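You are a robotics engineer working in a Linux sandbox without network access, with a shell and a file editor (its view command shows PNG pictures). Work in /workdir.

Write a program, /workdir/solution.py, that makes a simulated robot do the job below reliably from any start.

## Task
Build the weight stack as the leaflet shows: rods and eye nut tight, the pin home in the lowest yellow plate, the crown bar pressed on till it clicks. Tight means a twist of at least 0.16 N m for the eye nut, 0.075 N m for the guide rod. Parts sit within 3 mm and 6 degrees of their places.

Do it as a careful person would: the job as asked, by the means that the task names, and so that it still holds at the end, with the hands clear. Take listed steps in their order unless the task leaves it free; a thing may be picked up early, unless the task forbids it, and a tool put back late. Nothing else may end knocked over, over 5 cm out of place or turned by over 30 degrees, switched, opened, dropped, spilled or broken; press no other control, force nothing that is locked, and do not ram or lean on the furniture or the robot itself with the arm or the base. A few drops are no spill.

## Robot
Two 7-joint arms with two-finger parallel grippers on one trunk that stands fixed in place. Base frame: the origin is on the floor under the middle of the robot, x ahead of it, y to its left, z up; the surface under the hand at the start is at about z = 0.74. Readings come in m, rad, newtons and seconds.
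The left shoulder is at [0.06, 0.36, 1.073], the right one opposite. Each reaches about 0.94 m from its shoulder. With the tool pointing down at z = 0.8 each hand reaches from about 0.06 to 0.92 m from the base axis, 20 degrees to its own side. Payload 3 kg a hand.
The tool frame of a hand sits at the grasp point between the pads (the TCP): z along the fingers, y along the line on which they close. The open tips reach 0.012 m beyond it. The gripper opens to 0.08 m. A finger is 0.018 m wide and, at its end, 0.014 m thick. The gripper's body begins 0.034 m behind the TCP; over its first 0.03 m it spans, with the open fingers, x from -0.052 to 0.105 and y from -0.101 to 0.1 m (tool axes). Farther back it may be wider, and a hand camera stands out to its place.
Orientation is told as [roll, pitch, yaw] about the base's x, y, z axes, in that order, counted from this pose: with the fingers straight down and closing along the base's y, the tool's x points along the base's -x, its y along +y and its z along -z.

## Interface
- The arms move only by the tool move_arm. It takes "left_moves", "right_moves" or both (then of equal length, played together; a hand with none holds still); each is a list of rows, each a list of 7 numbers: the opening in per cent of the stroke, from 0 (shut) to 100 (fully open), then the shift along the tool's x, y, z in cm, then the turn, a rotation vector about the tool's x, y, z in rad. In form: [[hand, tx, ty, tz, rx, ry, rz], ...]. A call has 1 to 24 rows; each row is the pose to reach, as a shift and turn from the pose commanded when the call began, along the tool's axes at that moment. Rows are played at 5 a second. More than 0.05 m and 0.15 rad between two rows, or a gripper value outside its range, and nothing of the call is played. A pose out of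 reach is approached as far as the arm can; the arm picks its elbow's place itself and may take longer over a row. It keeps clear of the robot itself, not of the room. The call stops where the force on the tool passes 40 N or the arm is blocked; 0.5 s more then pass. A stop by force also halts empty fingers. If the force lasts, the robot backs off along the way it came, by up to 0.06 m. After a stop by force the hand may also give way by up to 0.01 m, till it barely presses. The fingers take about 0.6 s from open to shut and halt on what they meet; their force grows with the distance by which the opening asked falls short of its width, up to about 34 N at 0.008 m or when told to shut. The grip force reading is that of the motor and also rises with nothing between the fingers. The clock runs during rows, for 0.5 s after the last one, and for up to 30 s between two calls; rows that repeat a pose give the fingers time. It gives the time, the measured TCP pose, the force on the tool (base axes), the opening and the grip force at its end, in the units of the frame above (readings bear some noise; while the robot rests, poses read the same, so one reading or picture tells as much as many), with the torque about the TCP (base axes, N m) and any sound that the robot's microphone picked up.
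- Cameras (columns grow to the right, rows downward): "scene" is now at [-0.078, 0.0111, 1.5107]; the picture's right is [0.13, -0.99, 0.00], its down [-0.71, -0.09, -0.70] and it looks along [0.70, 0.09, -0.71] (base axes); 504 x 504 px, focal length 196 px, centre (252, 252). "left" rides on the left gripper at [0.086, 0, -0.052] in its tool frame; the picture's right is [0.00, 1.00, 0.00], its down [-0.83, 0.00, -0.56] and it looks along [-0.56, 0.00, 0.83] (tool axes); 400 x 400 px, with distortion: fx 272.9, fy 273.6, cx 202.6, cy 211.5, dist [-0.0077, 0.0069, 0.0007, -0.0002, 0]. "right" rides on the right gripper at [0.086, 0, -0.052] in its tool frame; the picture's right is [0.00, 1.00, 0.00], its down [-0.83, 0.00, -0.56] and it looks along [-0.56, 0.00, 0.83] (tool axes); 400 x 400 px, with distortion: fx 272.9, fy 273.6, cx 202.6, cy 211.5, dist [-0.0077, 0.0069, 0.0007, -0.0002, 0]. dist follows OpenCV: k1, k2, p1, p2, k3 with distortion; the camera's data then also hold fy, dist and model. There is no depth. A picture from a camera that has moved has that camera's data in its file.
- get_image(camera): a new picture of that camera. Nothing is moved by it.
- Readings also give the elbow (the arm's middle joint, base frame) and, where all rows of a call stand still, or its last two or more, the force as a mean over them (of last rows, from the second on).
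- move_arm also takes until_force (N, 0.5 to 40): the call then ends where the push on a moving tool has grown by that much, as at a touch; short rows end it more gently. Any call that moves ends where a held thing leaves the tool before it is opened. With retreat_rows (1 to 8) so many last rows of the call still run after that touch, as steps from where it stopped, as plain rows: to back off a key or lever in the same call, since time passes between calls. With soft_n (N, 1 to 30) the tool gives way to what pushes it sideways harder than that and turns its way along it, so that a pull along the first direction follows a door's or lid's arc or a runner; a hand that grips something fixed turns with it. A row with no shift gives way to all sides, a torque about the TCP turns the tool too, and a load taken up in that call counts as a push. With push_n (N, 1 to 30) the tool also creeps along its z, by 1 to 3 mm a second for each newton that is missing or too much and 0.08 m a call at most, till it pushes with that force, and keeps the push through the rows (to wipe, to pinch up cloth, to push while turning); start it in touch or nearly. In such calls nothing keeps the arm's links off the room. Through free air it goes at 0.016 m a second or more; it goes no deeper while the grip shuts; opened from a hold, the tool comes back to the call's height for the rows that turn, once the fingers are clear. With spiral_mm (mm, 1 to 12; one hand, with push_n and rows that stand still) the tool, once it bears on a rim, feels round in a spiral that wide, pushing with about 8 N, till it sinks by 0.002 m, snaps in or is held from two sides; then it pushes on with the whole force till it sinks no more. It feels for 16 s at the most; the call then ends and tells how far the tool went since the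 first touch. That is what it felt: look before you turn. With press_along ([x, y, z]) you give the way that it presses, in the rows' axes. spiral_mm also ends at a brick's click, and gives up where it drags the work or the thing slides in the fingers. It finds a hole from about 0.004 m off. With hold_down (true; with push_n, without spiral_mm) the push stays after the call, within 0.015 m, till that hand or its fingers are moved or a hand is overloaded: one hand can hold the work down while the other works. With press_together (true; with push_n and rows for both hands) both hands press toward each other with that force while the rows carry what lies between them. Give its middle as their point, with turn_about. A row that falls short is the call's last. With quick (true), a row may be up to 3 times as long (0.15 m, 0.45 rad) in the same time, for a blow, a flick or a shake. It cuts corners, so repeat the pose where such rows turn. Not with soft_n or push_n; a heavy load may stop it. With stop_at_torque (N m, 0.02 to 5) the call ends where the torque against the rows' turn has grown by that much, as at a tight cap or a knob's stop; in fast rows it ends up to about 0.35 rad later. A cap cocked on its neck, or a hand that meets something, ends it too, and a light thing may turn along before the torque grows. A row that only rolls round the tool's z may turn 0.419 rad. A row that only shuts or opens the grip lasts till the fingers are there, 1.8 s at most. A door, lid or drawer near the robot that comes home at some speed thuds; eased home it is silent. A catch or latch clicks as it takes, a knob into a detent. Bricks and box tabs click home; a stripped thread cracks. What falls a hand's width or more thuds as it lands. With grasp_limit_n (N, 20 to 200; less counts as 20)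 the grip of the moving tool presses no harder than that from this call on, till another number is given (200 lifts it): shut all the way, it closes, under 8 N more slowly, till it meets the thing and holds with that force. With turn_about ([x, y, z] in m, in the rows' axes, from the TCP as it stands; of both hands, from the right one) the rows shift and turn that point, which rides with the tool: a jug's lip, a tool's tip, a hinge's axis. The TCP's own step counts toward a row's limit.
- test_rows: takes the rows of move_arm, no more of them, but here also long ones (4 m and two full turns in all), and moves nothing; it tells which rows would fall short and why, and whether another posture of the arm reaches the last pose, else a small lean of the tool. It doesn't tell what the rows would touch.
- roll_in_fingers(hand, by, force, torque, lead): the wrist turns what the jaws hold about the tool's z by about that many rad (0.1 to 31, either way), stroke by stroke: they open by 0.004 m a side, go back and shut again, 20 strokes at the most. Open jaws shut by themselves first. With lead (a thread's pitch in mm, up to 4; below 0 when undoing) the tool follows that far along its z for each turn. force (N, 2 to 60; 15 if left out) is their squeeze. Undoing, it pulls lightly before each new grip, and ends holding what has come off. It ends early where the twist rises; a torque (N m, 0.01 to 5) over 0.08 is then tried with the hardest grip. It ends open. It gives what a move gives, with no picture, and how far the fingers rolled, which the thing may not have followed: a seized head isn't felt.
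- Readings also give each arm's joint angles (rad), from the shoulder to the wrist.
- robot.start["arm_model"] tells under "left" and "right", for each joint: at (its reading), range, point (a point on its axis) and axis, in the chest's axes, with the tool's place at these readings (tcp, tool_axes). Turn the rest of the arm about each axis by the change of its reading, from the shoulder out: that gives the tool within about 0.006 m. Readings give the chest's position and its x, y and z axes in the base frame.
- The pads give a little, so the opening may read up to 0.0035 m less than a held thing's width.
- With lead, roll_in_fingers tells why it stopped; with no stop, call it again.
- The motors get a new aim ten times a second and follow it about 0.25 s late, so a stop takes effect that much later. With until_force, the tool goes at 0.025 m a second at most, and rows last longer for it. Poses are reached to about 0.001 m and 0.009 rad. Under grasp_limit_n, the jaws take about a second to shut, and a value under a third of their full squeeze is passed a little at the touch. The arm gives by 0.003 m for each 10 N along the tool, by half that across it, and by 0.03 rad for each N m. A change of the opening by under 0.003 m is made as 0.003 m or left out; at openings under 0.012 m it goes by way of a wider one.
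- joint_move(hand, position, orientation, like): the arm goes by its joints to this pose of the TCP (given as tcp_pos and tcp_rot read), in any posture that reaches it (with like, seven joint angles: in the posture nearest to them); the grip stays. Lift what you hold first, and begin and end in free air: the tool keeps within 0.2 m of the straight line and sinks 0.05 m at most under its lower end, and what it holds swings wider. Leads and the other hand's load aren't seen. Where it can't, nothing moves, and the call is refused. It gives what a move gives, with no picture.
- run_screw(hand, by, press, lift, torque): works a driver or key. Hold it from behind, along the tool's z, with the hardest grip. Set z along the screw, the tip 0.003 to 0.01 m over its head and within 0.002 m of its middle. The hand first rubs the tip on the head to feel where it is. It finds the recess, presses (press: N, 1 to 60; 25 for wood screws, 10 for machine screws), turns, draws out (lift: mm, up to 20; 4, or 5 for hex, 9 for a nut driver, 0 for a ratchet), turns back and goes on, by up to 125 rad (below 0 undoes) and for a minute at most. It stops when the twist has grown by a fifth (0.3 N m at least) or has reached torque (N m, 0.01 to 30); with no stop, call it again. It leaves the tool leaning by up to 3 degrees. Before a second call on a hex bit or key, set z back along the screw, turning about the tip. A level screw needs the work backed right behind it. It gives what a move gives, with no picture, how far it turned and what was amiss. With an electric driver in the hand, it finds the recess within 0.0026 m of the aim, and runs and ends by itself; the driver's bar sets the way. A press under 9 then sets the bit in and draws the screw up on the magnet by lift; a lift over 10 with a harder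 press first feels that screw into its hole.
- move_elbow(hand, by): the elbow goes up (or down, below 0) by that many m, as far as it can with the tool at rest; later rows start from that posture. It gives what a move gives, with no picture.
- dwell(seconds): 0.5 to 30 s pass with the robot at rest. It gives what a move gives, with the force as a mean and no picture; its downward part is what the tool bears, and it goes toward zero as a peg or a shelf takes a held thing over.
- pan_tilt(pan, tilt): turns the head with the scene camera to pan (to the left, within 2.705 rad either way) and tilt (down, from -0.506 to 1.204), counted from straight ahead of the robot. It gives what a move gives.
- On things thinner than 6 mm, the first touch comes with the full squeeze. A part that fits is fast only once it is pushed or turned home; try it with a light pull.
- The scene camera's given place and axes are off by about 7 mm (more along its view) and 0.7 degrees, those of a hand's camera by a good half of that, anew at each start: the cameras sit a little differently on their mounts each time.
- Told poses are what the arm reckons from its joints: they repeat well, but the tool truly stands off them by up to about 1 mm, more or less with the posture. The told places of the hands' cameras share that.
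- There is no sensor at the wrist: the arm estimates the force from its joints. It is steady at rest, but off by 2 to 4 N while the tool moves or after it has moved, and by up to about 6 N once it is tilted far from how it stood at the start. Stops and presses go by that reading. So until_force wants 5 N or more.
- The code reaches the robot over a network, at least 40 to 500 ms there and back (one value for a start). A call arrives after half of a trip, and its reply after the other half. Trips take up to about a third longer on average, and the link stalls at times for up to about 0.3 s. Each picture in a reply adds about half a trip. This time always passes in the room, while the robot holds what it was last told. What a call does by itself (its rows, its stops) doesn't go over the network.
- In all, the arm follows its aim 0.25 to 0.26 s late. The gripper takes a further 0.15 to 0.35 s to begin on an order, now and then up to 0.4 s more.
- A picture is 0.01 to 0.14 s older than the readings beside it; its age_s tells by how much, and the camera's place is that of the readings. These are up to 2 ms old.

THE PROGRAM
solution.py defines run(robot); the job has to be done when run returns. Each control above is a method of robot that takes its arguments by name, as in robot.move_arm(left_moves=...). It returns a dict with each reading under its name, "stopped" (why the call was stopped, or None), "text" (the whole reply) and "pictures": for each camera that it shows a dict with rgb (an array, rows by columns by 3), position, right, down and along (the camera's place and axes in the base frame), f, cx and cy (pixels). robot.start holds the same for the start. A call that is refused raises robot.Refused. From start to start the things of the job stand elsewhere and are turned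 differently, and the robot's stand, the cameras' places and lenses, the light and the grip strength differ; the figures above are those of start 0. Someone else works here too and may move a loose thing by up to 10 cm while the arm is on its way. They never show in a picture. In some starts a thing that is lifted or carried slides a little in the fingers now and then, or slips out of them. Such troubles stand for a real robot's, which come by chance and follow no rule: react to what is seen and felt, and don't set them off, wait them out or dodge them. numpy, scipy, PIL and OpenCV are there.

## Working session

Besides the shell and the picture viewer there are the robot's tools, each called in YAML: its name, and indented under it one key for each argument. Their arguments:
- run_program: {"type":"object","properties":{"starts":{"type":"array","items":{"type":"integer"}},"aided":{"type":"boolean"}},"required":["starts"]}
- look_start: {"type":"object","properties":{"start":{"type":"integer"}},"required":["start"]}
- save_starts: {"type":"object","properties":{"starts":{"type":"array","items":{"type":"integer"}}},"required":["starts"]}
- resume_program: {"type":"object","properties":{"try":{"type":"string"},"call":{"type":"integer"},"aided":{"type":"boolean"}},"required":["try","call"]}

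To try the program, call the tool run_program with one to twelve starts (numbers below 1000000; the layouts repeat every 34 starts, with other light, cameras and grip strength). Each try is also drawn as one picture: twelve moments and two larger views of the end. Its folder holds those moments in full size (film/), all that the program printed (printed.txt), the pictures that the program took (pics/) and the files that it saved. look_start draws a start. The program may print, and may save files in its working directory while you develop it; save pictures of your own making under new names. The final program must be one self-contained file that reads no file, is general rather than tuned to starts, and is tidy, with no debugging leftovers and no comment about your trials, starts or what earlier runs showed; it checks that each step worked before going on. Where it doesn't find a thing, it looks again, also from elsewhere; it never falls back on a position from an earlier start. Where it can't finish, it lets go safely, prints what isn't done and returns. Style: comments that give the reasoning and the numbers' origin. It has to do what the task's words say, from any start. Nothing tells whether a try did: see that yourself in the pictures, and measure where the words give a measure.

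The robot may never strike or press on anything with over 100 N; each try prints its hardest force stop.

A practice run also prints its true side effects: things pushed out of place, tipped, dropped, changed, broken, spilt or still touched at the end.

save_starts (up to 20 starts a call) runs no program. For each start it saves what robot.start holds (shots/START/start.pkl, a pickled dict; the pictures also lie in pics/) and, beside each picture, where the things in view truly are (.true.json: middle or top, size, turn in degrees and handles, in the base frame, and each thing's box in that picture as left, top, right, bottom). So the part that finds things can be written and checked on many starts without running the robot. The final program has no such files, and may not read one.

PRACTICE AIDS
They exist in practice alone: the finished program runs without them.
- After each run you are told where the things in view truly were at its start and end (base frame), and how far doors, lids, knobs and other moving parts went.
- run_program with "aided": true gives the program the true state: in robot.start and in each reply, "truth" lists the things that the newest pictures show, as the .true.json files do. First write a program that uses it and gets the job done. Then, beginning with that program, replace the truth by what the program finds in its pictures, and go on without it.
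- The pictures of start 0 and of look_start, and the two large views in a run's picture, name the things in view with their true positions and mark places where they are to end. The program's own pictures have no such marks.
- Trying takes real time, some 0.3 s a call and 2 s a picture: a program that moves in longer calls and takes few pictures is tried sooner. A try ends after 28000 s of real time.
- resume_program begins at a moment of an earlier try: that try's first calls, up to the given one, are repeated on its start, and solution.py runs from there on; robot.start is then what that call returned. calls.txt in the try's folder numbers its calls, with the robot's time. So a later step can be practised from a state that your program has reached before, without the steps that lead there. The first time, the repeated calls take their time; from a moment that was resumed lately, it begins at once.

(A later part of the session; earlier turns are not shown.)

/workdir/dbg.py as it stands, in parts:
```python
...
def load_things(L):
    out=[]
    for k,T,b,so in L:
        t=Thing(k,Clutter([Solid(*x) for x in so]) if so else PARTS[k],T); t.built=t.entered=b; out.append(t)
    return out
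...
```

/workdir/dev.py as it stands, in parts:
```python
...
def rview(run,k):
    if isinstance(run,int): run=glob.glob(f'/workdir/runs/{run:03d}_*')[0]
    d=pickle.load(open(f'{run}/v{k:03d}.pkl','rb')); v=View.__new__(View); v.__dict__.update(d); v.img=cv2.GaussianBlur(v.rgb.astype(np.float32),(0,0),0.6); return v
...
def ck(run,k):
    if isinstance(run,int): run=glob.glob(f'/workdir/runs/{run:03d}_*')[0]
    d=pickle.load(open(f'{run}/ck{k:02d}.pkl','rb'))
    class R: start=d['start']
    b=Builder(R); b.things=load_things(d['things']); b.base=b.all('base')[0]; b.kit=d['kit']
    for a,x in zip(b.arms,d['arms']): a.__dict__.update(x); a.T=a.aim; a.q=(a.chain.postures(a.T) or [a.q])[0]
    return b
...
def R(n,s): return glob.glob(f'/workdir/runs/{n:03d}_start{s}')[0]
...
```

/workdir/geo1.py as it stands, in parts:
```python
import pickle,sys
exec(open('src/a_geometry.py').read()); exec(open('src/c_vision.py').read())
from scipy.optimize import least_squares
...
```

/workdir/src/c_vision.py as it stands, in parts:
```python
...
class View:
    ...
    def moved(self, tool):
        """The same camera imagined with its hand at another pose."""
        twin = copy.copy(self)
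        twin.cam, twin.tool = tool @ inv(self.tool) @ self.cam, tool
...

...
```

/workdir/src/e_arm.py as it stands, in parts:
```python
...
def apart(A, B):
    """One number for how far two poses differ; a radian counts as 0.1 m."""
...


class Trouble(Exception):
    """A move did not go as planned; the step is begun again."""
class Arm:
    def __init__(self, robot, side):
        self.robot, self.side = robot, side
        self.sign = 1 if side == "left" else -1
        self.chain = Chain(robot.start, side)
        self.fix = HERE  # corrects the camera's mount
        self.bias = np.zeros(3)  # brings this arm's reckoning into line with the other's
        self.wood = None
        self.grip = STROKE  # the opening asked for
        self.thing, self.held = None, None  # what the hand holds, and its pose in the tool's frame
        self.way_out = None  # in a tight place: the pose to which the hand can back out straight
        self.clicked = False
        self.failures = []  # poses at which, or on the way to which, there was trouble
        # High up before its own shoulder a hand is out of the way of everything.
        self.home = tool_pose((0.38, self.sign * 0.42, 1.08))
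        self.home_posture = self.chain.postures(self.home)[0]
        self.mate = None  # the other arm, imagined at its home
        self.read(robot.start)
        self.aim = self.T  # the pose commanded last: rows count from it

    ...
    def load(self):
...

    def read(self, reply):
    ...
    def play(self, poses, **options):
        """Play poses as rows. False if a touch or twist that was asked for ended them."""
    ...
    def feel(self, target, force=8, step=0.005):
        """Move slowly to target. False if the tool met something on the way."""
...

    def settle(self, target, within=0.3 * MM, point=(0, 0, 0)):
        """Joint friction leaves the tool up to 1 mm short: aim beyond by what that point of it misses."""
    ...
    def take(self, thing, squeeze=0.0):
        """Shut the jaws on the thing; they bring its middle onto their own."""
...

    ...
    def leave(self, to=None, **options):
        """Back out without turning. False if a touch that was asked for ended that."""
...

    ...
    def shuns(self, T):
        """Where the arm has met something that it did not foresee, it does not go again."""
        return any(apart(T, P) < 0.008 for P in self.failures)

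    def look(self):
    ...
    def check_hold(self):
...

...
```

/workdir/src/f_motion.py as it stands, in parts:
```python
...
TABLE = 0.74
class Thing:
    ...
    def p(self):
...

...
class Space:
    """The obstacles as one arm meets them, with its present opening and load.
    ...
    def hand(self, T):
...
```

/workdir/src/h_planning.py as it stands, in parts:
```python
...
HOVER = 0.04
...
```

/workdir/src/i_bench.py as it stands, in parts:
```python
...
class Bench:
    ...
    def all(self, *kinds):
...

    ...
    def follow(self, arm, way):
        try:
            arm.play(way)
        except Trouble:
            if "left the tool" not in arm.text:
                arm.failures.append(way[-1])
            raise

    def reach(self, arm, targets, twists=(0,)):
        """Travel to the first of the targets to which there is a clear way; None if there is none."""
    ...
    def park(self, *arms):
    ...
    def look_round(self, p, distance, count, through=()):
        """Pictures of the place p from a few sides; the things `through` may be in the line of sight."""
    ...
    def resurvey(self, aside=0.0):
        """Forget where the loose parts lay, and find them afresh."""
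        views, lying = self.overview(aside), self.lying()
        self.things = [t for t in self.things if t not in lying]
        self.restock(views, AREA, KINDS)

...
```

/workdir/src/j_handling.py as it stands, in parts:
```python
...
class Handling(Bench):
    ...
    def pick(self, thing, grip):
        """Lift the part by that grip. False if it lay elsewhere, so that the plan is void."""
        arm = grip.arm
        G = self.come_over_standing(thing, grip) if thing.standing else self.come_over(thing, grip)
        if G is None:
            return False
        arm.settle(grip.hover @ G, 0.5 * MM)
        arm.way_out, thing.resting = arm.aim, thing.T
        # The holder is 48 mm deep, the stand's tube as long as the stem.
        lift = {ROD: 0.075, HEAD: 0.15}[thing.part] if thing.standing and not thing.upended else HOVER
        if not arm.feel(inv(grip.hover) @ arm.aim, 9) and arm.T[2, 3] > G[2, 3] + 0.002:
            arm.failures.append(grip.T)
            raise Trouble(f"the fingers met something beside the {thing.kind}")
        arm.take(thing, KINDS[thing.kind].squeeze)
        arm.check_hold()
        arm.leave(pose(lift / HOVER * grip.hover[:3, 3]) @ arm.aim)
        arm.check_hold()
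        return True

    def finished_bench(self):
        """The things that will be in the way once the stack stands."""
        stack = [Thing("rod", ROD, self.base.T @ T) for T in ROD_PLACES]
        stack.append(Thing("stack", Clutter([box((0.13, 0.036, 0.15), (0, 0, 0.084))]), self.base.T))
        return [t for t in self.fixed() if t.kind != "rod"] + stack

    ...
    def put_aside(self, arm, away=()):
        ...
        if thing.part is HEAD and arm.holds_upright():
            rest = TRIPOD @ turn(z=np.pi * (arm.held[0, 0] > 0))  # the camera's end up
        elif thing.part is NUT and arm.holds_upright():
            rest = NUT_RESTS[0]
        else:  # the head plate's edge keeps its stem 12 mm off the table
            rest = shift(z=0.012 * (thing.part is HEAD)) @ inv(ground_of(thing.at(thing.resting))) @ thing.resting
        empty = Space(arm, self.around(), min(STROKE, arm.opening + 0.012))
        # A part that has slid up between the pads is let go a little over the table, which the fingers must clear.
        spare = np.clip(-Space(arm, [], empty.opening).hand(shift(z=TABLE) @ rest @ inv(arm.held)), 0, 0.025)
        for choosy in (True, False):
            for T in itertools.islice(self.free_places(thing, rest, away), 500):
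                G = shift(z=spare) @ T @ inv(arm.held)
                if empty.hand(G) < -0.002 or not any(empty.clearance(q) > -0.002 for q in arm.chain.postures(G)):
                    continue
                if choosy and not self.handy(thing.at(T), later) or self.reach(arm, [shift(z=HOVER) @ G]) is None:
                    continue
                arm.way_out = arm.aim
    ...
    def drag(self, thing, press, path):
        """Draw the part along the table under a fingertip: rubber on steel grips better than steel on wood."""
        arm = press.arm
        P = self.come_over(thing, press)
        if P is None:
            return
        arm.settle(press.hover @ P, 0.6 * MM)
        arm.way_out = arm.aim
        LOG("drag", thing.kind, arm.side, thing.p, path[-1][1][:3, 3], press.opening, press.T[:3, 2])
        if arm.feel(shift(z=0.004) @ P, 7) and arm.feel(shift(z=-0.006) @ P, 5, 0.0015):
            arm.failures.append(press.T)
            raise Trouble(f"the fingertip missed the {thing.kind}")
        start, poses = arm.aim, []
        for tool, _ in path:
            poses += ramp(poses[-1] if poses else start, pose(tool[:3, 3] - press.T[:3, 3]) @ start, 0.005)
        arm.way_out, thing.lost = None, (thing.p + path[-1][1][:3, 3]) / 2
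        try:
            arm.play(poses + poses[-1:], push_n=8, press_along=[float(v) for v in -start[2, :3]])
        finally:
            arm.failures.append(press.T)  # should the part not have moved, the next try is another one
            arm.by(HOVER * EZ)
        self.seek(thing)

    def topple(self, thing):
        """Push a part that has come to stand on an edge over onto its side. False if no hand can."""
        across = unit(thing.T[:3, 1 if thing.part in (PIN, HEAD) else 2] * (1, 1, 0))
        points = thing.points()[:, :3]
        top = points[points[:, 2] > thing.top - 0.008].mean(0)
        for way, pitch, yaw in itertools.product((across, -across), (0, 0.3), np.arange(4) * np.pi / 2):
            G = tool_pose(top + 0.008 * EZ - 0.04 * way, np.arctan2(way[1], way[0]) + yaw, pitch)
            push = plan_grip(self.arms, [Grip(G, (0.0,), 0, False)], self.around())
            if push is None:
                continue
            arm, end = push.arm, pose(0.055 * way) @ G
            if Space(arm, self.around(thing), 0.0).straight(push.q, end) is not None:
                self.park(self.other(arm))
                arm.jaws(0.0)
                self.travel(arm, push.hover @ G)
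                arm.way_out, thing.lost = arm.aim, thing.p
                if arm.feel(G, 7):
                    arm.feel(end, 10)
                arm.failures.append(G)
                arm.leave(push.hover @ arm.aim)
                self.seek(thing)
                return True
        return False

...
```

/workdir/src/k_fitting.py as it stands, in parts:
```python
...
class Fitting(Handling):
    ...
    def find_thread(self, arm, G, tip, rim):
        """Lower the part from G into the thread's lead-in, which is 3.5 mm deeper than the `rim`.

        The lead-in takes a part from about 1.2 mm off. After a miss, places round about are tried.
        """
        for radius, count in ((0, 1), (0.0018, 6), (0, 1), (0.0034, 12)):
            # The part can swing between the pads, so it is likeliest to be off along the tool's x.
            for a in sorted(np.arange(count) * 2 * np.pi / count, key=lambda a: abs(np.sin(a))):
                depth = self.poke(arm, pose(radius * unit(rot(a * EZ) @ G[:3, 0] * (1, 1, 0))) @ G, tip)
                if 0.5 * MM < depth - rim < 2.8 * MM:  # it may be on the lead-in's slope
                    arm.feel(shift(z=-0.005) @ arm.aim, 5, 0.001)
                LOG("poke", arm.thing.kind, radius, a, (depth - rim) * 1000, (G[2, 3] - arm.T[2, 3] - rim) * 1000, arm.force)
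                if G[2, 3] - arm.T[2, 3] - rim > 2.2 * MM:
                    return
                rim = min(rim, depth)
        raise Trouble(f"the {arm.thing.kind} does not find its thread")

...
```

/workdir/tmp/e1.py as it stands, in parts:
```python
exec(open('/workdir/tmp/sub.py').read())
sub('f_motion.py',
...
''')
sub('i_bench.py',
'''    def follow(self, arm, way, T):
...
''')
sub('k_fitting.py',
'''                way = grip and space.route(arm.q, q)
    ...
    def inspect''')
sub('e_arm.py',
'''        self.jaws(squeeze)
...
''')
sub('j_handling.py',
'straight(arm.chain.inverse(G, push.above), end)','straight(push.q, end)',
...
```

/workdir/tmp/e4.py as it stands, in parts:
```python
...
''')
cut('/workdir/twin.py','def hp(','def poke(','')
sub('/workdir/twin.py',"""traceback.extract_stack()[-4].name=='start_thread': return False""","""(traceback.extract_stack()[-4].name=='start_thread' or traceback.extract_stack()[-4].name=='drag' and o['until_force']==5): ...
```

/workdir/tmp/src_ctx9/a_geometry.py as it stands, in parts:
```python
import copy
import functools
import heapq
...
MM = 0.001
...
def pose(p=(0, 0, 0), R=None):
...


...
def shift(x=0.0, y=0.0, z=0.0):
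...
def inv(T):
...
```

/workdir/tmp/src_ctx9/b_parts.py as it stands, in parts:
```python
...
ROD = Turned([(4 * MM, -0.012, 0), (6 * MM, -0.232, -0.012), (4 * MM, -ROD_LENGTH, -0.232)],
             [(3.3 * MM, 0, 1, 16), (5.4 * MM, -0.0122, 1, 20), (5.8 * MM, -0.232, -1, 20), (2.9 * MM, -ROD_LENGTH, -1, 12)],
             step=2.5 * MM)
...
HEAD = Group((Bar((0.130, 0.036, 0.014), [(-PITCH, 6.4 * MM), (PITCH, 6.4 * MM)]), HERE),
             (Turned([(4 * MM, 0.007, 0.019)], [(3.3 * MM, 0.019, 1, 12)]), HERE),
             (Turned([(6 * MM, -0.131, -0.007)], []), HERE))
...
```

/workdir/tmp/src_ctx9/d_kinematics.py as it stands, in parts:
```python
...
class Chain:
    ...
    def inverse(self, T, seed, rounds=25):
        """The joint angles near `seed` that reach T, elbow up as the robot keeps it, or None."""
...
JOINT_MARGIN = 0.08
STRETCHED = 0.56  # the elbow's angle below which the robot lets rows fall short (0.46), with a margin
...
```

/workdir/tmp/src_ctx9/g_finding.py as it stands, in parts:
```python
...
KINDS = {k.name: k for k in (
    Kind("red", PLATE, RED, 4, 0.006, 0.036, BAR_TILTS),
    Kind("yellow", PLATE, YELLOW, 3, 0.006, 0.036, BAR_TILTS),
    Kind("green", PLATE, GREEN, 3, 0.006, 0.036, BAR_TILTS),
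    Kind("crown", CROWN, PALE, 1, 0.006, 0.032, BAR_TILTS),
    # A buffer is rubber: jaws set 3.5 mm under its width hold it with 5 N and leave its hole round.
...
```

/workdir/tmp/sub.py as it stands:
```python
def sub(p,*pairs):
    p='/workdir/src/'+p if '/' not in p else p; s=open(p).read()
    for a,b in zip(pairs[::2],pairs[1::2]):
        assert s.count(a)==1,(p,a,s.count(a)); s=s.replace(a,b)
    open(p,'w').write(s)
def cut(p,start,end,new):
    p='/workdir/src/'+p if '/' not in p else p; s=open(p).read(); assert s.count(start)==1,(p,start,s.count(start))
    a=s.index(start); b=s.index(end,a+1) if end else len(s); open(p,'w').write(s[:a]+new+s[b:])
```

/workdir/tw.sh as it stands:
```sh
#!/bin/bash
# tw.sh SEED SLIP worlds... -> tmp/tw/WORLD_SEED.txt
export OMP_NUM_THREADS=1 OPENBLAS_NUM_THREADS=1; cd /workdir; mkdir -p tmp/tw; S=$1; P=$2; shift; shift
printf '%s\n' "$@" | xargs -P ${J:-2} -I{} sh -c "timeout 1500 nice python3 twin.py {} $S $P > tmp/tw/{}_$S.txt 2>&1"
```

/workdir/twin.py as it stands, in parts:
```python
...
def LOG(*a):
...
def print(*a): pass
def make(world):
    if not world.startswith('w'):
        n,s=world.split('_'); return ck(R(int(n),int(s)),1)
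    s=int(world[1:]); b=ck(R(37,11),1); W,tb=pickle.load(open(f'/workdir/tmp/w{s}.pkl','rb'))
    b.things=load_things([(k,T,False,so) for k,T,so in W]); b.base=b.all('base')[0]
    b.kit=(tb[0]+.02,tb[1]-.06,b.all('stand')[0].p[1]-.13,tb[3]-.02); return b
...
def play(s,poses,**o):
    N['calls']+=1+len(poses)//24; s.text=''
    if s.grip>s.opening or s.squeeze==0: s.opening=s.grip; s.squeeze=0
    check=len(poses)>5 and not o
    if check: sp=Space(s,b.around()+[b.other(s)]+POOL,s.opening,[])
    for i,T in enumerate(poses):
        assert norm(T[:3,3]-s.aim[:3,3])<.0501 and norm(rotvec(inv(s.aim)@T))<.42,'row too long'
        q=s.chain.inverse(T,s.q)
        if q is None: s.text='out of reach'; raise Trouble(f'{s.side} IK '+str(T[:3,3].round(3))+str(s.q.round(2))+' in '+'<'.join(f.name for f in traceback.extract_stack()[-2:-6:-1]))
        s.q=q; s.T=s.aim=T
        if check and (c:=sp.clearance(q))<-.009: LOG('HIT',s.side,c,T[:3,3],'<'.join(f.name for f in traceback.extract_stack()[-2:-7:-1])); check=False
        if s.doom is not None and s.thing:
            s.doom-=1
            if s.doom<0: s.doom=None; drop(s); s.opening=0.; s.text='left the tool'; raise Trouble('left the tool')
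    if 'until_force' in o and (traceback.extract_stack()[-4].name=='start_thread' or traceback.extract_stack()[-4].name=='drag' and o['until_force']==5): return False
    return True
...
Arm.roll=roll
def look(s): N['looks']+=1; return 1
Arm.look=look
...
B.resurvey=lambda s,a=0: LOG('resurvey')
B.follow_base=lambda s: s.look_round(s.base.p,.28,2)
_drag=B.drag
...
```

```bash
cd /workdir; cat > tmp/e2.py <<'E'
exec(open('/workdir/tmp/sub.py').read())
sub('k_fitting.py','- rim > 2.2 * MM:','- rim > 2.5 * MM:')
sub('j_handling.py','np.clip(-Space(arm, [], empty.opening).hand(shift(z=TABLE) @ rest @ inv(arm.held)), 0, 0.025)','min(MM - Space(arm, [], empty.opening).hand(shift(z=TABLE) @ rest @ inv(arm.held)), 0.025)')
sub('/workdir/twin.py',"def look(s): N['looks']+=1; return 1","V0=rview(R(38,0),50)\ndef look(s):\n    N['looks']+=1; v=V0.moved(s.T); v.opening=s.opening; return v",
"B.follow_base=lambda s: s.look_round(s.base.p,.28,2)","def fb(s):\n    n=len(s.look_round(s.base.p,.28,2,[t for t in s.things if t.entered])); s.park(*s.arms)\n    if n<2: LOG('HIT','follow_base views',n)\nB.follow_base=fb",
"N['calls']+=1+len(poses)//24;","N['calls']+=1+len(poses)//24; N['rows']=N.get('rows',0)+len(poses);")
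E
python3 tmp/e2.py; time python3 twin.py 38_2 0 0 v 2>&1 | grep -e sides -e RESULT -e HIT -e TROUB -e Error -e File -e step| head -70; grep -h RESULT tmp/tw/35_2_0.txt
```

```text
  [9] step 0 rod
  [10] step 1 rod
  [11] step 2 buffer
  [12] sides [([0.024, 0.075, -0.05], 80), ([0.024, -0.02, -0.05], 87)]
  [12] step 3 buffer
  [13] sides [([0.0, 0.06, -0.055], 114), ([0.0, 0.0, -0.055], 148)]
  [13] step 4 red
  [14] sides [([-0.0, 0.075, -0.055], 148), ([0.0, -0.075, -0.055], 127)]
  [15] step 5 red
  [15] sides [([0.0, 0.075, -0.055], 148), ([-0.0, -0.075, -0.055], 127)]
  [15] step 6 red
  [16] sides [([0.0, 0.075, -0.055], 148), ([-0.0, -0.075, -0.055], 127)]
  [16] step 7 red
  [17] sides [([0.008, 0.075, -0.054], 147), ([0.008, -0.075, -0.054], 149)]
  [17] step 8 yellow
  [18] sides [([0.0, 0.075, -0.055], 148), ([0.0, -0.075, -0.055], 127)]
  [18] step 9 yellow
  [19] sides [([0.0, 0.075, -0.055], 148), ([-0.0, -0.075, -0.055], 127)]
  [19] step 10 yellow
  [20] sides [([0.008, 0.075, -0.054], 147), ([0.008, -0.075, -0.054], 149)]
  [21] step 11 green
  [21] sides [([0.0, 0.075, -0.055], 148), ([0.0, -0.075, -0.055], 127)]
  [21] step 12 green
  [22] sides [([0.0, 0.075, -0.055], 148), ([0.0, -0.075, -0.055], 127)]
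  [22] step 13 green
  [23] sides [([0.008, 0.075, -0.054], 147), ([0.008, -0.075, -0.054], 149)]
  [23] step 14 head
  [24] sides [([0.0, 0.075, -0.04], 145), ([0.0, -0.075, -0.04], 102)]
  [24] step 15 pin
  [25] step 16 nut
  [28] step 17 buffer
  [28] sides [([0.0, 0.06, -0.055], 114), ([0.0, 0.0, -0.055], 148)]
  [28] step 18 buffer
  [30] sides [([-0.018, -0.06, -0.052], 75), ([-0.018, 0.02, -0.052], 75)]
  [30] step 19 crown
  [30] sides [([0.0, 0.06, -0.055], 149), ([0.0, -0.075, -0.055], 140)]
RESULT 38_2 seed 0: OK cpu 30 {'calls': 634, 'looks': 134, 'rows': 5411, 'rolled': 3.101592653589792}
RESULT 35_2 seed 0: OK cpu 37 {'calls': 571, 'looks': 109, 'rolled': 3.101592653589793}
real	0m30.723s
user	0m30.126s
sys	0m0.197s
```

```bash
cd /workdir; rm -f tmp/tw/*; ./tw.sh 0 0 w3 w5 w9 w12 w17 w24 w32 38_0 38_22 37_16 38_6 38_13 38_21 38_30 38_31 38_4 38_7 38_8; grep -h RESULT tmp/tw/*_0.txt | cut -c1-170; grep -h HIT tmp/tw/*_0.txt | cut -c1-150 | sort | uniq -c | sort -rn | head
```

```text
RESULT 37_16 seed 0: OK cpu 30 {'calls': 644, 'looks': 129, 'rows': 5415, 'rolled': 3.101592653589793}
RESULT 38_0 seed 0: OK cpu 26 {'calls': 628, 'looks': 130, 'rows': 5334, 'rolled': 3.101592653589793}
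RESULT 38_13 seed 0: OK cpu 55 {'calls': 682, 'looks': 153, 'rows': 5972, 'rolled': 3.101592653589793}
RESULT 38_21 seed 0: OK cpu 35 {'calls': 656, 'looks': 140, 'rows': 5594, 'rolled': 3.101592653589793}
RESULT 38_22 seed 0: FAIL step 7 Hopeless('the red could not be put in its place') cpu 28 {'calls': 360, 'looks': 94, 'rows': 3541}
RESULT 38_30 seed 0: FAIL step 10 Hopeless('the yellow could not be put in its place') cpu 108 {'calls': 450, 'looks': 119, 'rows': 4284}
RESULT 38_31 seed 0: FAIL step 13 Hopeless('the green could not be put in its place') cpu 127 {'calls': 549, 'looks': 140, 'rows': 5377}
RESULT 38_4 seed 0: OK cpu 26 {'calls': 598, 'looks': 121, 'rows': 5011, 'rolled': 3.1015926535897935}
RESULT 38_6 seed 0: OK cpu 37 {'calls': 650, 'looks': 139, 'rows': 5731, 'rolled': 3.101592653589793}
RESULT 38_7 seed 0: OK cpu 22 {'calls': 606, 'looks': 121, 'rows': 5052, 'rolled': 3.101592653589793}
RESULT 38_8 seed 0: OK cpu 29 {'calls': 628, 'looks': 130, 'rows': 5430, 'rolled': 3.101592653589793}
RESULT w12 seed 0: FAIL step 7 Hopeless('no red can be reached') cpu 16 {'calls': 237, 'looks': 56, 'rows': 2092}
RESULT w17 seed 0: FAIL step 14 Hopeless('no head can be reached') cpu 22 {'calls': 419, 'looks': 93, 'rows': 3784}
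RESULT w24 seed 0: FAIL step 7 Hopeless('no red can be reached') cpu 23 {'calls': 279, 'looks': 69, 'rows': 2659}
RESULT w32 seed 0: FAIL step 14 Hopeless('no head can be reached') cpu 22 {'calls': 411, 'looks': 94, 'rows': 3680}
RESULT w3 seed 0: FAIL step 14 Hopeless('no head can be reached') cpu 19 {'calls': 420, 'looks': 94, 'rows': 3613}
RESULT w5 seed 0: FAIL step 14 Hopeless('no head can be reached') cpu 21 {'calls': 435, 'looks': 99, 'rows': 4051}
RESULT w9 seed 0: FAIL step 14 Hopeless('no head can be reached') cpu 25 {'calls': 434, 'looks': 99, 'rows': 3781}
```

```bash
cd /workdir; for w in 38_22 38_30 38_31; do echo == $w; cut -c1-190 tmp/tw/${w}_0.txt | tail -22; done; cat > tmp/z.py <<'E'
exec(open('/workdir/dev.py').read())
for s in (3,5,9,12,17,24,32):
    W,tb=pickle.load(open(f'/workdir/tmp/w{s}.pkl','rb'))
    print(s,[(k,T[:3,3].round(3).tolist(),[(x[1]*2).round(3).tolist() for x in so] if so else '') for k,T,so in W if k in('head','stand','clutter','base')])
b=ck(R(38,22),1); print([(t.kind,t.p.round(3).tolist(),[(s.half*2).round(3).tolist() for s in t.part.solids][:1]) for t in b.all('head','stand','clutter','base')])
E
python3 tmp/z.py
```

```text
== 38_22
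  [12] put aside green [0.681 0.6   0.746] 3.142 0.000 True
  [13] drag red left [0.939 0.423 0.746] [0.879 0.468 0.746] 0.080 [ 0.563  0.041 -0.825]
  [13] TROUBLE red left IK [0.937 0.47  0.765][-0.15  1.52  0.06  0.57 -0.02  0.45 -3.22] in go<feel<drag<drag
  [15] drag red left [0.939 0.423 0.746] [0.879 0.468 0.746] 0.080 [ 0.563  0.041 -0.825]
  [15] TROUBLE red left IK [0.937 0.47  0.765][-0.15  1.52  0.06  0.57 -0.01  0.45 -3.22] in go<feel<drag<drag
  [16] drag red left [0.939 0.423 0.746] [0.879 0.468 0.746] 0.080 [ 0.563  0.041 -0.825]
  [16] TROUBLE red left IK [0.937 0.47  0.765][-0.15  1.52  0.06  0.57 -0.01  0.45 -3.22] in go<feel<drag<drag
  [18] drag red left [0.939 0.423 0.746] [0.879 0.468 0.746] 0.080 [ 0.563  0.041 -0.825]
  [18] TROUBLE red left IK [0.937 0.47  0.765][-0.15  1.52  0.06  0.57 -0.01  0.45 -3.22] in go<feel<drag<drag
  [20] drag red left [0.939 0.423 0.746] [0.879 0.468 0.746] 0.080 [ 0.563  0.041 -0.825]
  [20] TROUBLE red left IK [0.937 0.47  0.765][-0.15  1.52  0.06  0.57 -0.01  0.45 -3.22] in go<feel<drag<drag
  [21] drag red left [0.939 0.423 0.746] [0.879 0.468 0.746] 0.080 [ 0.563  0.041 -0.825]
  [21] TROUBLE red left IK [0.937 0.47  0.765][-0.15  1.52  0.06  0.57 -0.01  0.45 -3.22] in go<feel<drag<drag
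  [23] drag red left [0.939 0.423 0.746] [0.879 0.468 0.746] 0.080 [ 0.563  0.041 -0.825]
  [23] TROUBLE red left IK [0.937 0.47  0.765][-0.15  1.52  0.06  0.57 -0.01  0.45 -3.22] in go<feel<drag<drag
  [24] drag red left [0.939 0.423 0.746] [0.879 0.468 0.746] 0.080 [ 0.563  0.041 -0.825]
  [24] TROUBLE red left IK [0.937 0.47  0.765][-0.15  1.52  0.06  0.57 -0.01  0.45 -3.22] in go<feel<drag<drag
  [26] drag red left [0.939 0.423 0.746] [0.879 0.468 0.746] 0.080 [ 0.563  0.041 -0.825]
  [26] TROUBLE red left IK [0.937 0.47  0.765][-0.15  1.52  0.06  0.57 -0.01  0.45 -3.22] in go<feel<drag<drag
  [28] drag red left [0.939 0.423 0.746] [0.879 0.468 0.746] 0.080 [ 0.563  0.041 -0.825]
  [28] TROUBLE red left IK [0.937 0.47  0.765][-0.15  1.52  0.06  0.57 -0.01  0.45 -3.22] in go<feel<drag<drag
RESULT 38_22 seed 0: FAIL step 7 Hopeless('the red could not be put in its place') cpu 28 {'calls': 360, 'looks': 94, 'rows': 3541}
== 38_30
  [19] put aside head [ 0.713 -0.2    0.802] 3.142 0.000 True
  [28] drag yellow right [ 0.941 -0.303  0.746] [ 0.887 -0.267  0.746] 0.080 [ 0.143  0.259 -0.955]
  [28] TROUBLE yellow right IK [ 0.88  -0.217  0.771][ 0.08  1.43  0.16  0.56  0.11  0.98 -0.51] in go<feel<drag<drag
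  [37] drag yellow right [ 0.941 -0.303  0.746] [ 0.887 -0.267  0.746] 0.080 [ 0.143  0.259 -0.955]
  [37] TROUBLE yellow right IK [ 0.88  -0.217  0.771][ 0.08  1.43  0.16  0.56  0.11  0.98 -0.51] in go<feel<drag<drag
  [46] drag yellow right [ 0.941 -0.303  0.746] [ 0.887 -0.267  0.746] 0.080 [ 0.143  0.259 -0.955]
  [46] TROUBLE yellow right IK [ 0.88  -0.217  0.771][ 0.08  1.43  0.16  0.56  0.11  0.98 -0.51] in go<feel<drag<drag
  [55] drag yellow right [ 0.941 -0.303  0.746] [ 0.887 -0.267  0.746] 0.080 [ 0.143  0.259 -0.955]
  [55] TROUBLE yellow right IK [ 0.88  -0.217  0.771][ 0.08  1.43  0.16  0.56  0.11  0.98 -0.51] in go<feel<drag<drag
  [64] drag yellow right [ 0.941 -0.303  0.746] [ 0.887 -0.267  0.746] 0.080 [ 0.143  0.259 -0.955]
  [64] TROUBLE yellow right IK [ 0.88  -0.217  0.771][ 0.08  1.43  0.16  0.56  0.11  0.98 -0.51] in go<feel<drag<drag
  [72] drag yellow right [ 0.941 -0.303  0.746] [ 0.887 -0.267  0.746] 0.080 [ 0.143  0.259 -0.955]
  [73] TROUBLE yellow right IK [ 0.88  -0.217  0.771][ 0.08  1.43  0.16  0.56  0.11  0.98 -0.51] in go<feel<drag<drag
  [81] drag yellow right [ 0.941 -0.303  0.746] [ 0.887 -0.267  0.746] 0.080 [ 0.143  0.259 -0.955]
  [81] TROUBLE yellow right IK [ 0.88  -0.217  0.771][ 0.08  1.43  0.16  0.56  0.11  0.98 -0.51] in go<feel<drag<drag
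  [90] drag yellow right [ 0.941 -0.303  0.746] [ 0.887 -0.267  0.746] 0.080 [ 0.143  0.259 -0.955]
  [90] TROUBLE yellow right IK [ 0.88  -0.217  0.771][ 0.08  1.43  0.16  0.56  0.11  0.98 -0.51] in go<feel<drag<drag
  [99] drag yellow right [ 0.941 -0.303  0.746] [ 0.887 -0.267  0.746] 0.080 [ 0.143  0.259 -0.955]
  [99] TROUBLE yellow right IK [ 0.88  -0.217  0.771][ 0.08  1.43  0.16  0.56  0.11  0.98 -0.51] in go<feel<drag<drag
  [108] drag yellow right [ 0.941 -0.303  0.746] [ 0.887 -0.267  0.746] 0.080 [ 0.143  0.259 -0.955]
  [108] TROUBLE yellow right IK [ 0.88  -0.217  0.771][ 0.08  1.43  0.16  0.56  0.11  0.98 -0.51] in go<feel<drag<drag
RESULT 38_30 seed 0: FAIL step 10 Hopeless('the yellow could not be put in its place') cpu 108 {'calls': 450, 'looks': 119, 'rows': 4284}
== 38_31
  [26] put aside head [ 0.663 -0.275  0.802] 2.356 0.000 True
  [36] drag green right [ 0.921 -0.357  0.746] [ 0.876 -0.387  0.746] 0.080 [ 0.381  0.21  -0.9  ]
  [36] TROUBLE green right IK [ 0.924 -0.308  0.772][ 0.    1.47  0.09  0.57  0.19  0.72 -3.24] in go<feel<drag<drag
  [46] drag green right [ 0.921 -0.357  0.746] [ 0.876 -0.387  0.746] 0.080 [ 0.381  0.21  -0.9  ]
  [46] TROUBLE green right IK [ 0.924 -0.308  0.772][ 0.    1.47  0.09  0.57  0.19  0.72 -3.24] in go<feel<drag<drag
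  [56] drag green right [ 0.921 -0.357  0.746] [ 0.876 -0.387  0.746] 0.080 [ 0.381  0.21  -0.9  ]
  [56] TROUBLE green right IK [ 0.924 -0.308  0.772][ 0.    1.47  0.09  0.57  0.19  0.72 -3.24] in go<feel<drag<drag
  [66] drag green right [ 0.921 -0.357  0.746] [ 0.876 -0.387  0.746] 0.080 [ 0.381  0.21  -0.9  ]
  [66] TROUBLE green right IK [ 0.924 -0.308  0.772][ 0.    1.47  0.09  0.57  0.19  0.72 -3.24] in go<feel<drag<drag
  [76] drag green right [ 0.921 -0.357  0.746] [ 0.876 -0.387  0.746] 0.080 [ 0.381  0.21  -0.9  ]
  [76] TROUBLE green right IK [ 0.924 -0.308  0.772][ 0.    1.47  0.09  0.57  0.19  0.72 -3.24] in go<feel<drag<drag
  [86] drag green right [ 0.921 -0.357  0.746] [ 0.876 -0.387  0.746] 0.080 [ 0.381  0.21  -0.9  ]
  [86] TROUBLE green right IK [ 0.924 -0.308  0.772][ 0.    1.47  0.09  0.57  0.19  0.72 -3.24] in go<feel<drag<drag
  [96] drag green right [ 0.921 -0.357  0.746] [ 0.876 -0.387  0.746] 0.080 [ 0.381  0.21  -0.9  ]
  [96] TROUBLE green right IK [ 0.924 -0.308  0.772][ 0.    1.47  0.09  0.57  0.19  0.72 -3.24] in go<feel<drag<drag
  [107] drag green right [ 0.921 -0.357  0.746] [ 0.876 -0.387  0.746] 0.080 [ 0.381  0.21  -0.9  ]
  [107] TROUBLE green right IK [ 0.924 -0.308  0.772][ 0.    1.47  0.09  0.57  0.19  0.72 -3.24] in go<feel<drag<drag
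  [116] drag green right [ 0.921 -0.357  0.746] [ 0.876 -0.387  0.746] 0.080 [ 0.381  0.21  -0.9  ]
  [117] TROUBLE green right IK [ 0.924 -0.308  0.772][ 0.    1.47  0.09  0.57  0.19  0.72 -3.24] in go<feel<drag<drag
  [127] drag green right [ 0.921 -0.357  0.746] [ 0.876 -0.387  0.746] 0.080 [ 0.381  0.21  -0.9  ]
  [127] TROUBLE green right IK [ 0.924 -0.308  0.772][ 0.    1.47  0.09  0.57  0.19  0.72 -3.24] in go<feel<drag<drag
RESULT 38_31 seed 0: FAIL step 13 Hopeless('the green could not be put in its place') cpu 127 {'calls': 549, 'looks': 140, 'rows': 5377}
3 [('base', [0.559, 0.01, 0.749], [[0.2, 0.11, 0.018]]), ('head', [0.695, -0.345, 0.876], [[0.13, 0.036, 0.014], [0.008, 0.008, 0.012], [0.012, 0.012, 0.124]]), ('stand', [0.695, -0.345, 0.74], [[0.023, 0.023, 0.109], [0.044, 0.044, 0.014], [0.084, 0.024, 0.008]]), ('clutter', [0.9, -0.023, 0.74], [[0.1, 0.427, 0.31]]), ('clutter', [0.586, -0.486, 0.74], [[0.177, 0.09, 0.115]]), ('clutter', [0.585, -0.613, 0.74], [[0.18, 0.099, 0.115]])]
5 [('base', [0.56, -0.04, 0.749], [[0.2, 0.11, 0.018]]), ('head', [0.695, -0.395, 0.876], [[0.13, 0.036, 0.014], [0.008, 0.008, 0.012], [0.012, 0.012, 0.124]]), ('stand', [0.695, -0.395, 0.74], [[0.023, 0.023, 0.109], [0.044, 0.044, 0.014], [0.084, 0.024, 0.008]]), ('clutter', [0.91, -0.051, 0.74], [[0.1, 0.406, 0.31]]), ('clutter', [0.586, -0.538, 0.74], [[0.183, 0.093, 0.115]]), ('clutter', [0.585, -0.657, 0.74], [[0.18, 0.09, 0.115]])]
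9 [('base', [0.559, 0.161, 0.749], [[0.2, 0.11, 0.018]]), ('head', [0.696, -0.195, 0.876], [[0.13, 0.036, 0.014], [0.008, 0.008, 0.012], [0.012, 0.012, 0.124]]), ('stand', [0.696, -0.195, 0.74], [[0.023, 0.023, 0.109], [0.044, 0.044, 0.014], [0.084, 0.024, 0.008]]), ('clutter', [0.904, -0.603, 0.74], [[0.1, 0.196, 0.31]]), ('clutter', [0.901, 0.168, 0.74], [[0.1, 0.442, 0.31]]), ('clutter', [0.567, -0.616, 0.74], [[0.12, 0.171, 0.115]]), ('clutter', [0.588, -0.335, 0.74], [[0.18, 0.087, 0.115]]), ('clutter', [0.588, -0.457, 0.74], [[0.18, 0.087, 0.115]])]
12 [('base', [0.61, 0.111, 0.75], [[0.2, 0.11, 0.018]]), ('head', [0.745, -0.247, 0.876], [[0.13, 0.036, 0.014], [0.008, 0.008, 0.012], [0.012, 0.012, 0.124]]), ('stand', [0.745, -0.247, 0.74], [[0.023, 0.023, 0.109], [0.044, 0.044, 0.014], [0.084, 0.024, 0.008]]), ('clutter', [0.956, -0.63, 0.74], [[0.1, 0.142, 0.31]]), ('clutter', [0.945, 0.126, 0.74], [[0.1, 0.43, 0.31]]), ('clutter', [0.613, -0.64, 0.74], [[0.123, 0.123, 0.115]]), ('clutter', [0.64, -0.384, 0.74], [[0.189, 0.084, 0.115]]), ('clutter', [0.641, -0.505, 0.74], [[0.189, 0.081, 0.115]])]
17 [('base', [0.56, 0.059, 0.749], [[0.2, 0.11, 0.018]]), ('head', [0.695, -0.295, 0.876], [[0.13, 0.036, 0.014], [0.008, 0.008, 0.012], [0.012, 0.012, 0.124]]), ('stand', [0.695, -0.295, 0.74], [[0.023, 0.023, 0.109], [0.044, 0.044, 0.014], [0.084, 0.024, 0.008]]), ('clutter', [0.91, 0.069, 0.74], [[0.1, 0.424, 0.31]]), ('clutter', [0.901, -0.654, 0.74], [[0.1, 0.094, 0.31]]), ('clutter', [0.565, -0.666, 0.74], [[0.123, 0.072, 0.115]]), ('clutter', [0.585, -0.433, 0.74], [[0.18, 0.087, 0.115]]), ('clutter', [0.585, -0.558, 0.74], [[0.18, 0.09, 0.115]])]
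24 [('base', [0.661, 0.061, 0.749], [[0.2, 0.11, 0.018]]), ('head', [0.795, -0.294, 0.876], [[0.13, 0.036, 0.014], [0.008, 0.008, 0.012], [0.012, 0.012, 0.124]]), ('stand', [0.795, -0.294, 0.74], [[0.023, 0.023, 0.109], [0.044, 0.044, 0.014], [0.084, 0.024, 0.008]]), ('clutter', [0.996, 0.075, 0.74], [[0.1, 0.43, 0.31]]), ('clutter', [0.994, -0.654, 0.74], [[0.1, 0.094, 0.31]]), ('clutter', [0.664, -0.664, 0.74], [[0.123, 0.075, 0.115]]), ('clutter', [0.697, -0.433, 0.74], [[0.201, 0.087, 0.115]]), ('clutter', [0.699, -0.559, 0.74], [[0.204, 0.099, 0.115]])]
32 [('base', [0.61, 0.16, 0.749], [[0.2, 0.11, 0.018]]), ('head', [0.745, -0.195, 0.876], [[0.13, 0.036, 0.014], [0.008, 0.008, 0.012], [0.012, 0.012, 0.124]]), ('stand', [0.745, -0.195, 0.74], [[0.023, 0.023, 0.109], [0.044, 0.044, 0.014], [0.084, 0.024, 0.008]]), ('clutter', [0.951, 0.203, 0.74], [[0.1, 0.451, 0.31]]), ('clutter', [0.951, -0.604, 0.74], [[0.1, 0.193, 0.31]]), ('clutter', [0.615, -0.616, 0.74], [[0.12, 0.171, 0.115]]), ('clutter', [0.639, -0.335, 0.74], [[0.186, 0.087, 0.115]]), ('clutter', [0.639, -0.456, 0.74], [[0.186, 0.084, 0.115]])]
[('base', [0.609, 0.11, 0.749], [[0.2, 0.11, 0.018]]), ('stand', [0.745, -0.245, 0.74], [[0.023, 0.023, 0.109]]), ('head', [0.745, -0.245, 0.876], [[0.13, 0.036, 0.014]]), ('clutter', [0.952, 0.127, 0.74], [[0.1, 0.433, 0.31]]), ('clutter', [0.945, -0.63, 0.74], [[0.1, 0.142, 0.31]]), ('clutter', [0.615, -0.64, 0.74], [[0.12, 0.123, 0.115]]), ('clutter', [0.639, -0.384, 0.74], [[0.186, 0.084, 0.115]]), ('clutter', [0.641, -0.506, 0.74], [[0.189, 0.087, 0.115]])]
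```

```bash
cd /workdir; cat > tmp/e3.py <<'E'
exec(open('/workdir/tmp/sub.py').read())
sub('a_geometry.py','import copy\n','import contextlib\nimport copy\n')
sub('e_arm.py',
'''        self.failures = []  # poses at which, or on the way to which, there was trouble
''','''        self.failures = []  # poses at which, or on the way to which, there was trouble
        self.knocks = []  # those of them where it was a stop by force; these are never forgiven
''',
'''        return any(apart(T, P) < 0.008 for P in self.failures)
''','''        return any(apart(T, P) < 0.008 for P in self.failures + self.knocks)

    @contextlib.contextmanager
    def trying(self, T):
        """Trouble in this block is blamed on the pose T, unless it is a part that slips."""
        try:
            yield
        except Trouble:
            if "left the tool" not in self.text:
                (self.knocks if "passed its limit" in self.text else self.failures).append(T)
            raise
''')
sub('i_bench.py',
'''        try:
            arm.play(way)
        except Trouble:
            if "left the tool" not in arm.text:
                arm.failures.append(way[-1])
            raise
''','''        with arm.trying(way[-1]):
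            arm.play(way)
''',
'''        """Forget where the loose parts lay, and find them afresh."""
''','''        """Forget where the loose parts lay and which grips on them failed, and find them afresh."""
        self.left.failures, self.right.failures = [], []
''')
cut('j_handling.py','        arm.settle(grip.hover @ G, 0.5 * MM)','    def finished_bench','''        # The holder is 48 mm deep, the stand's tube as long as the stem.
        lift = {ROD: 0.075, HEAD: 0.15}[thing.part] if thing.standing and not thing.upended else HOVER
        with arm.trying(grip.T):
            arm.settle(grip.hover @ G, 0.5 * MM)
            arm.way_out, thing.resting = arm.aim, thing.T
            if not arm.feel(inv(grip.hover) @ arm.aim, 9) and arm.T[2, 3] > G[2, 3] + 0.002:
                raise Trouble(f"the fingers met something beside the {thing.kind}")
            arm.take(thing, KINDS[thing.kind].squeeze)
            arm.check_hold()
            arm.leave(pose(lift / HOVER * grip.hover[:3, 3]) @ arm.aim)
        arm.check_hold()
        return True

''')
sub('j_handling.py',
'''        arm.settle(press.hover @ P, 0.6 * MM)
''','''        arm.failures.append(press.T)  # should the part not move, the next try is another one
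        arm.settle(press.hover @ P, 0.6 * MM)
''',
'''            arm.failures.append(press.T)
            raise Trouble(f"the fingertip''','''            raise Trouble(f"the fingertip''',
'''            arm.failures.append(press.T)  # should the part not have moved, the next try is another one
''','',
'''                arm.way_out, thing.lost = arm.aim, thing.p
                if arm.feel(G, 7):
                    arm.feel(end, 10)
                arm.failures.append(G)
''','''                arm.way_out, thing.lost = arm.aim, thing.p
                arm.failures.append(G)
                if arm.feel(G, 7):
                    arm.feel(end, 10)
''')
sub('/workdir/twin.py',"load_things([(k,T,False,so) for k,T,so in W])","load_things([(k,T,False,so if k in('clutter','wall') else None) for k,T,so in W])",
"        q=s.chain.inverse(T,s.q)\n        if q is None: s.text=","        q=s.chain.inverse(T,s.q)\n        if q is None:\n            globals().update(STRETCHED=.47,JOINT_MARGIN=.03); q=s.chain.inverse(T,s.q); globals().update(STRETCHED=.56,JOINT_MARGIN=.08)\n        if q is None: s.text=")
E
python3 tmp/e3.py; ./tw.sh 0 0 w3 w5 w9 w12 w17 w24 w32 38_22 38_30 38_31 37_11 37_14 37_15 37_18 37_19 37_20; grep -h RESULT tmp/tw/*_0.txt | cut -c1-170; grep -h HIT tmp/tw/*_0.txt | cut -c1-150 | sort | uniq -c | sort -rn | head
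```

```text
RESULT 37_11 seed 0: OK cpu 46 {'calls': 667, 'looks': 145, 'rows': 5811, 'rolled': 3.101592653589793}
RESULT 37_14 seed 0: OK cpu 40 {'calls': 687, 'looks': 145, 'rows': 5983, 'rolled': 3.101592653589793}
RESULT 37_15 seed 0: OK cpu 26 {'calls': 583, 'looks': 123, 'rows': 4902, 'rolled': 3.101592653589793}
RESULT 37_16 seed 0: OK cpu 30 {'calls': 644, 'looks': 129, 'rows': 5415, 'rolled': 3.101592653589793}
RESULT 37_18 seed 0: OK cpu 35 {'calls': 629, 'looks': 134, 'rows': 5473, 'rolled': 3.101592653589793}
RESULT 37_19 seed 0: OK cpu 30 {'calls': 602, 'looks': 124, 'rows': 5173, 'rolled': 3.101592653589793}
RESULT 37_20 seed 0: OK cpu 25 {'calls': 615, 'looks': 125, 'rows': 5105, 'rolled': 3.1015926535897935}
RESULT 38_0 seed 0: OK cpu 26 {'calls': 628, 'looks': 130, 'rows': 5334, 'rolled': 3.101592653589793}
RESULT 38_13 seed 0: OK cpu 55 {'calls': 682, 'looks': 153, 'rows': 5972, 'rolled': 3.101592653589793}
RESULT 38_21 seed 0: OK cpu 35 {'calls': 656, 'looks': 140, 'rows': 5594, 'rolled': 3.101592653589793}
RESULT 38_22 seed 0: FAIL step 15 Hopeless('no pin can be reached') cpu 55 {'calls': 692, 'looks': 149, 'rows': 7035}
RESULT 38_30 seed 0: OK cpu 45 {'calls': 699, 'looks': 151, 'rows': 6084, 'rolled': 3.101592653589793}
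RESULT 38_31 seed 0: OK cpu 46 {'calls': 660, 'looks': 145, 'rows': 5670, 'rolled': 3.101592653589793}
RESULT 38_4 seed 0: OK cpu 26 {'calls': 598, 'looks': 121, 'rows': 5011, 'rolled': 3.1015926535897935}
RESULT 38_6 seed 0: OK cpu 37 {'calls': 650, 'looks': 139, 'rows': 5731, 'rolled': 3.101592653589793}
RESULT 38_7 seed 0: OK cpu 22 {'calls': 606, 'looks': 121, 'rows': 5052, 'rolled': 3.101592653589793}
RESULT 38_8 seed 0: OK cpu 29 {'calls': 628, 'looks': 130, 'rows': 5430, 'rolled': 3.101592653589793}
RESULT w12 seed 0: OK cpu 33 {'calls': 641, 'looks': 139, 'rows': 5453, 'rolled': 3.101592653589793}
RESULT w17 seed 0: OK cpu 26 {'calls': 599, 'looks': 120, 'rows': 5150, 'rolled': 3.101592653589793}
RESULT w24 seed 0: OK cpu 40 {'calls': 702, 'looks': 150, 'rows': 6070, 'rolled': 3.101592653589793}
RESULT w32 seed 0: OK cpu 34 {'calls': 679, 'looks': 147, 'rows': 5976, 'rolled': 3.101592653589793}
RESULT w3 seed 0: OK cpu 22 {'calls': 623, 'looks': 129, 'rows': 5032, 'rolled': 3.101592653589793}
RESULT w5 seed 0: OK cpu 25 {'calls': 647, 'looks': 135, 'rows': 5570, 'rolled': 3.101592653589793}
RESULT w9 seed 0: OK cpu 29 {'calls': 618, 'looks': 130, 'rows': 5158, 'rolled': 3.101592653589793}
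      1   [26] HIT right -0.013 [ 0.868 -0.158  0.85 ] follow<reach<look_at<look_round<seek
```

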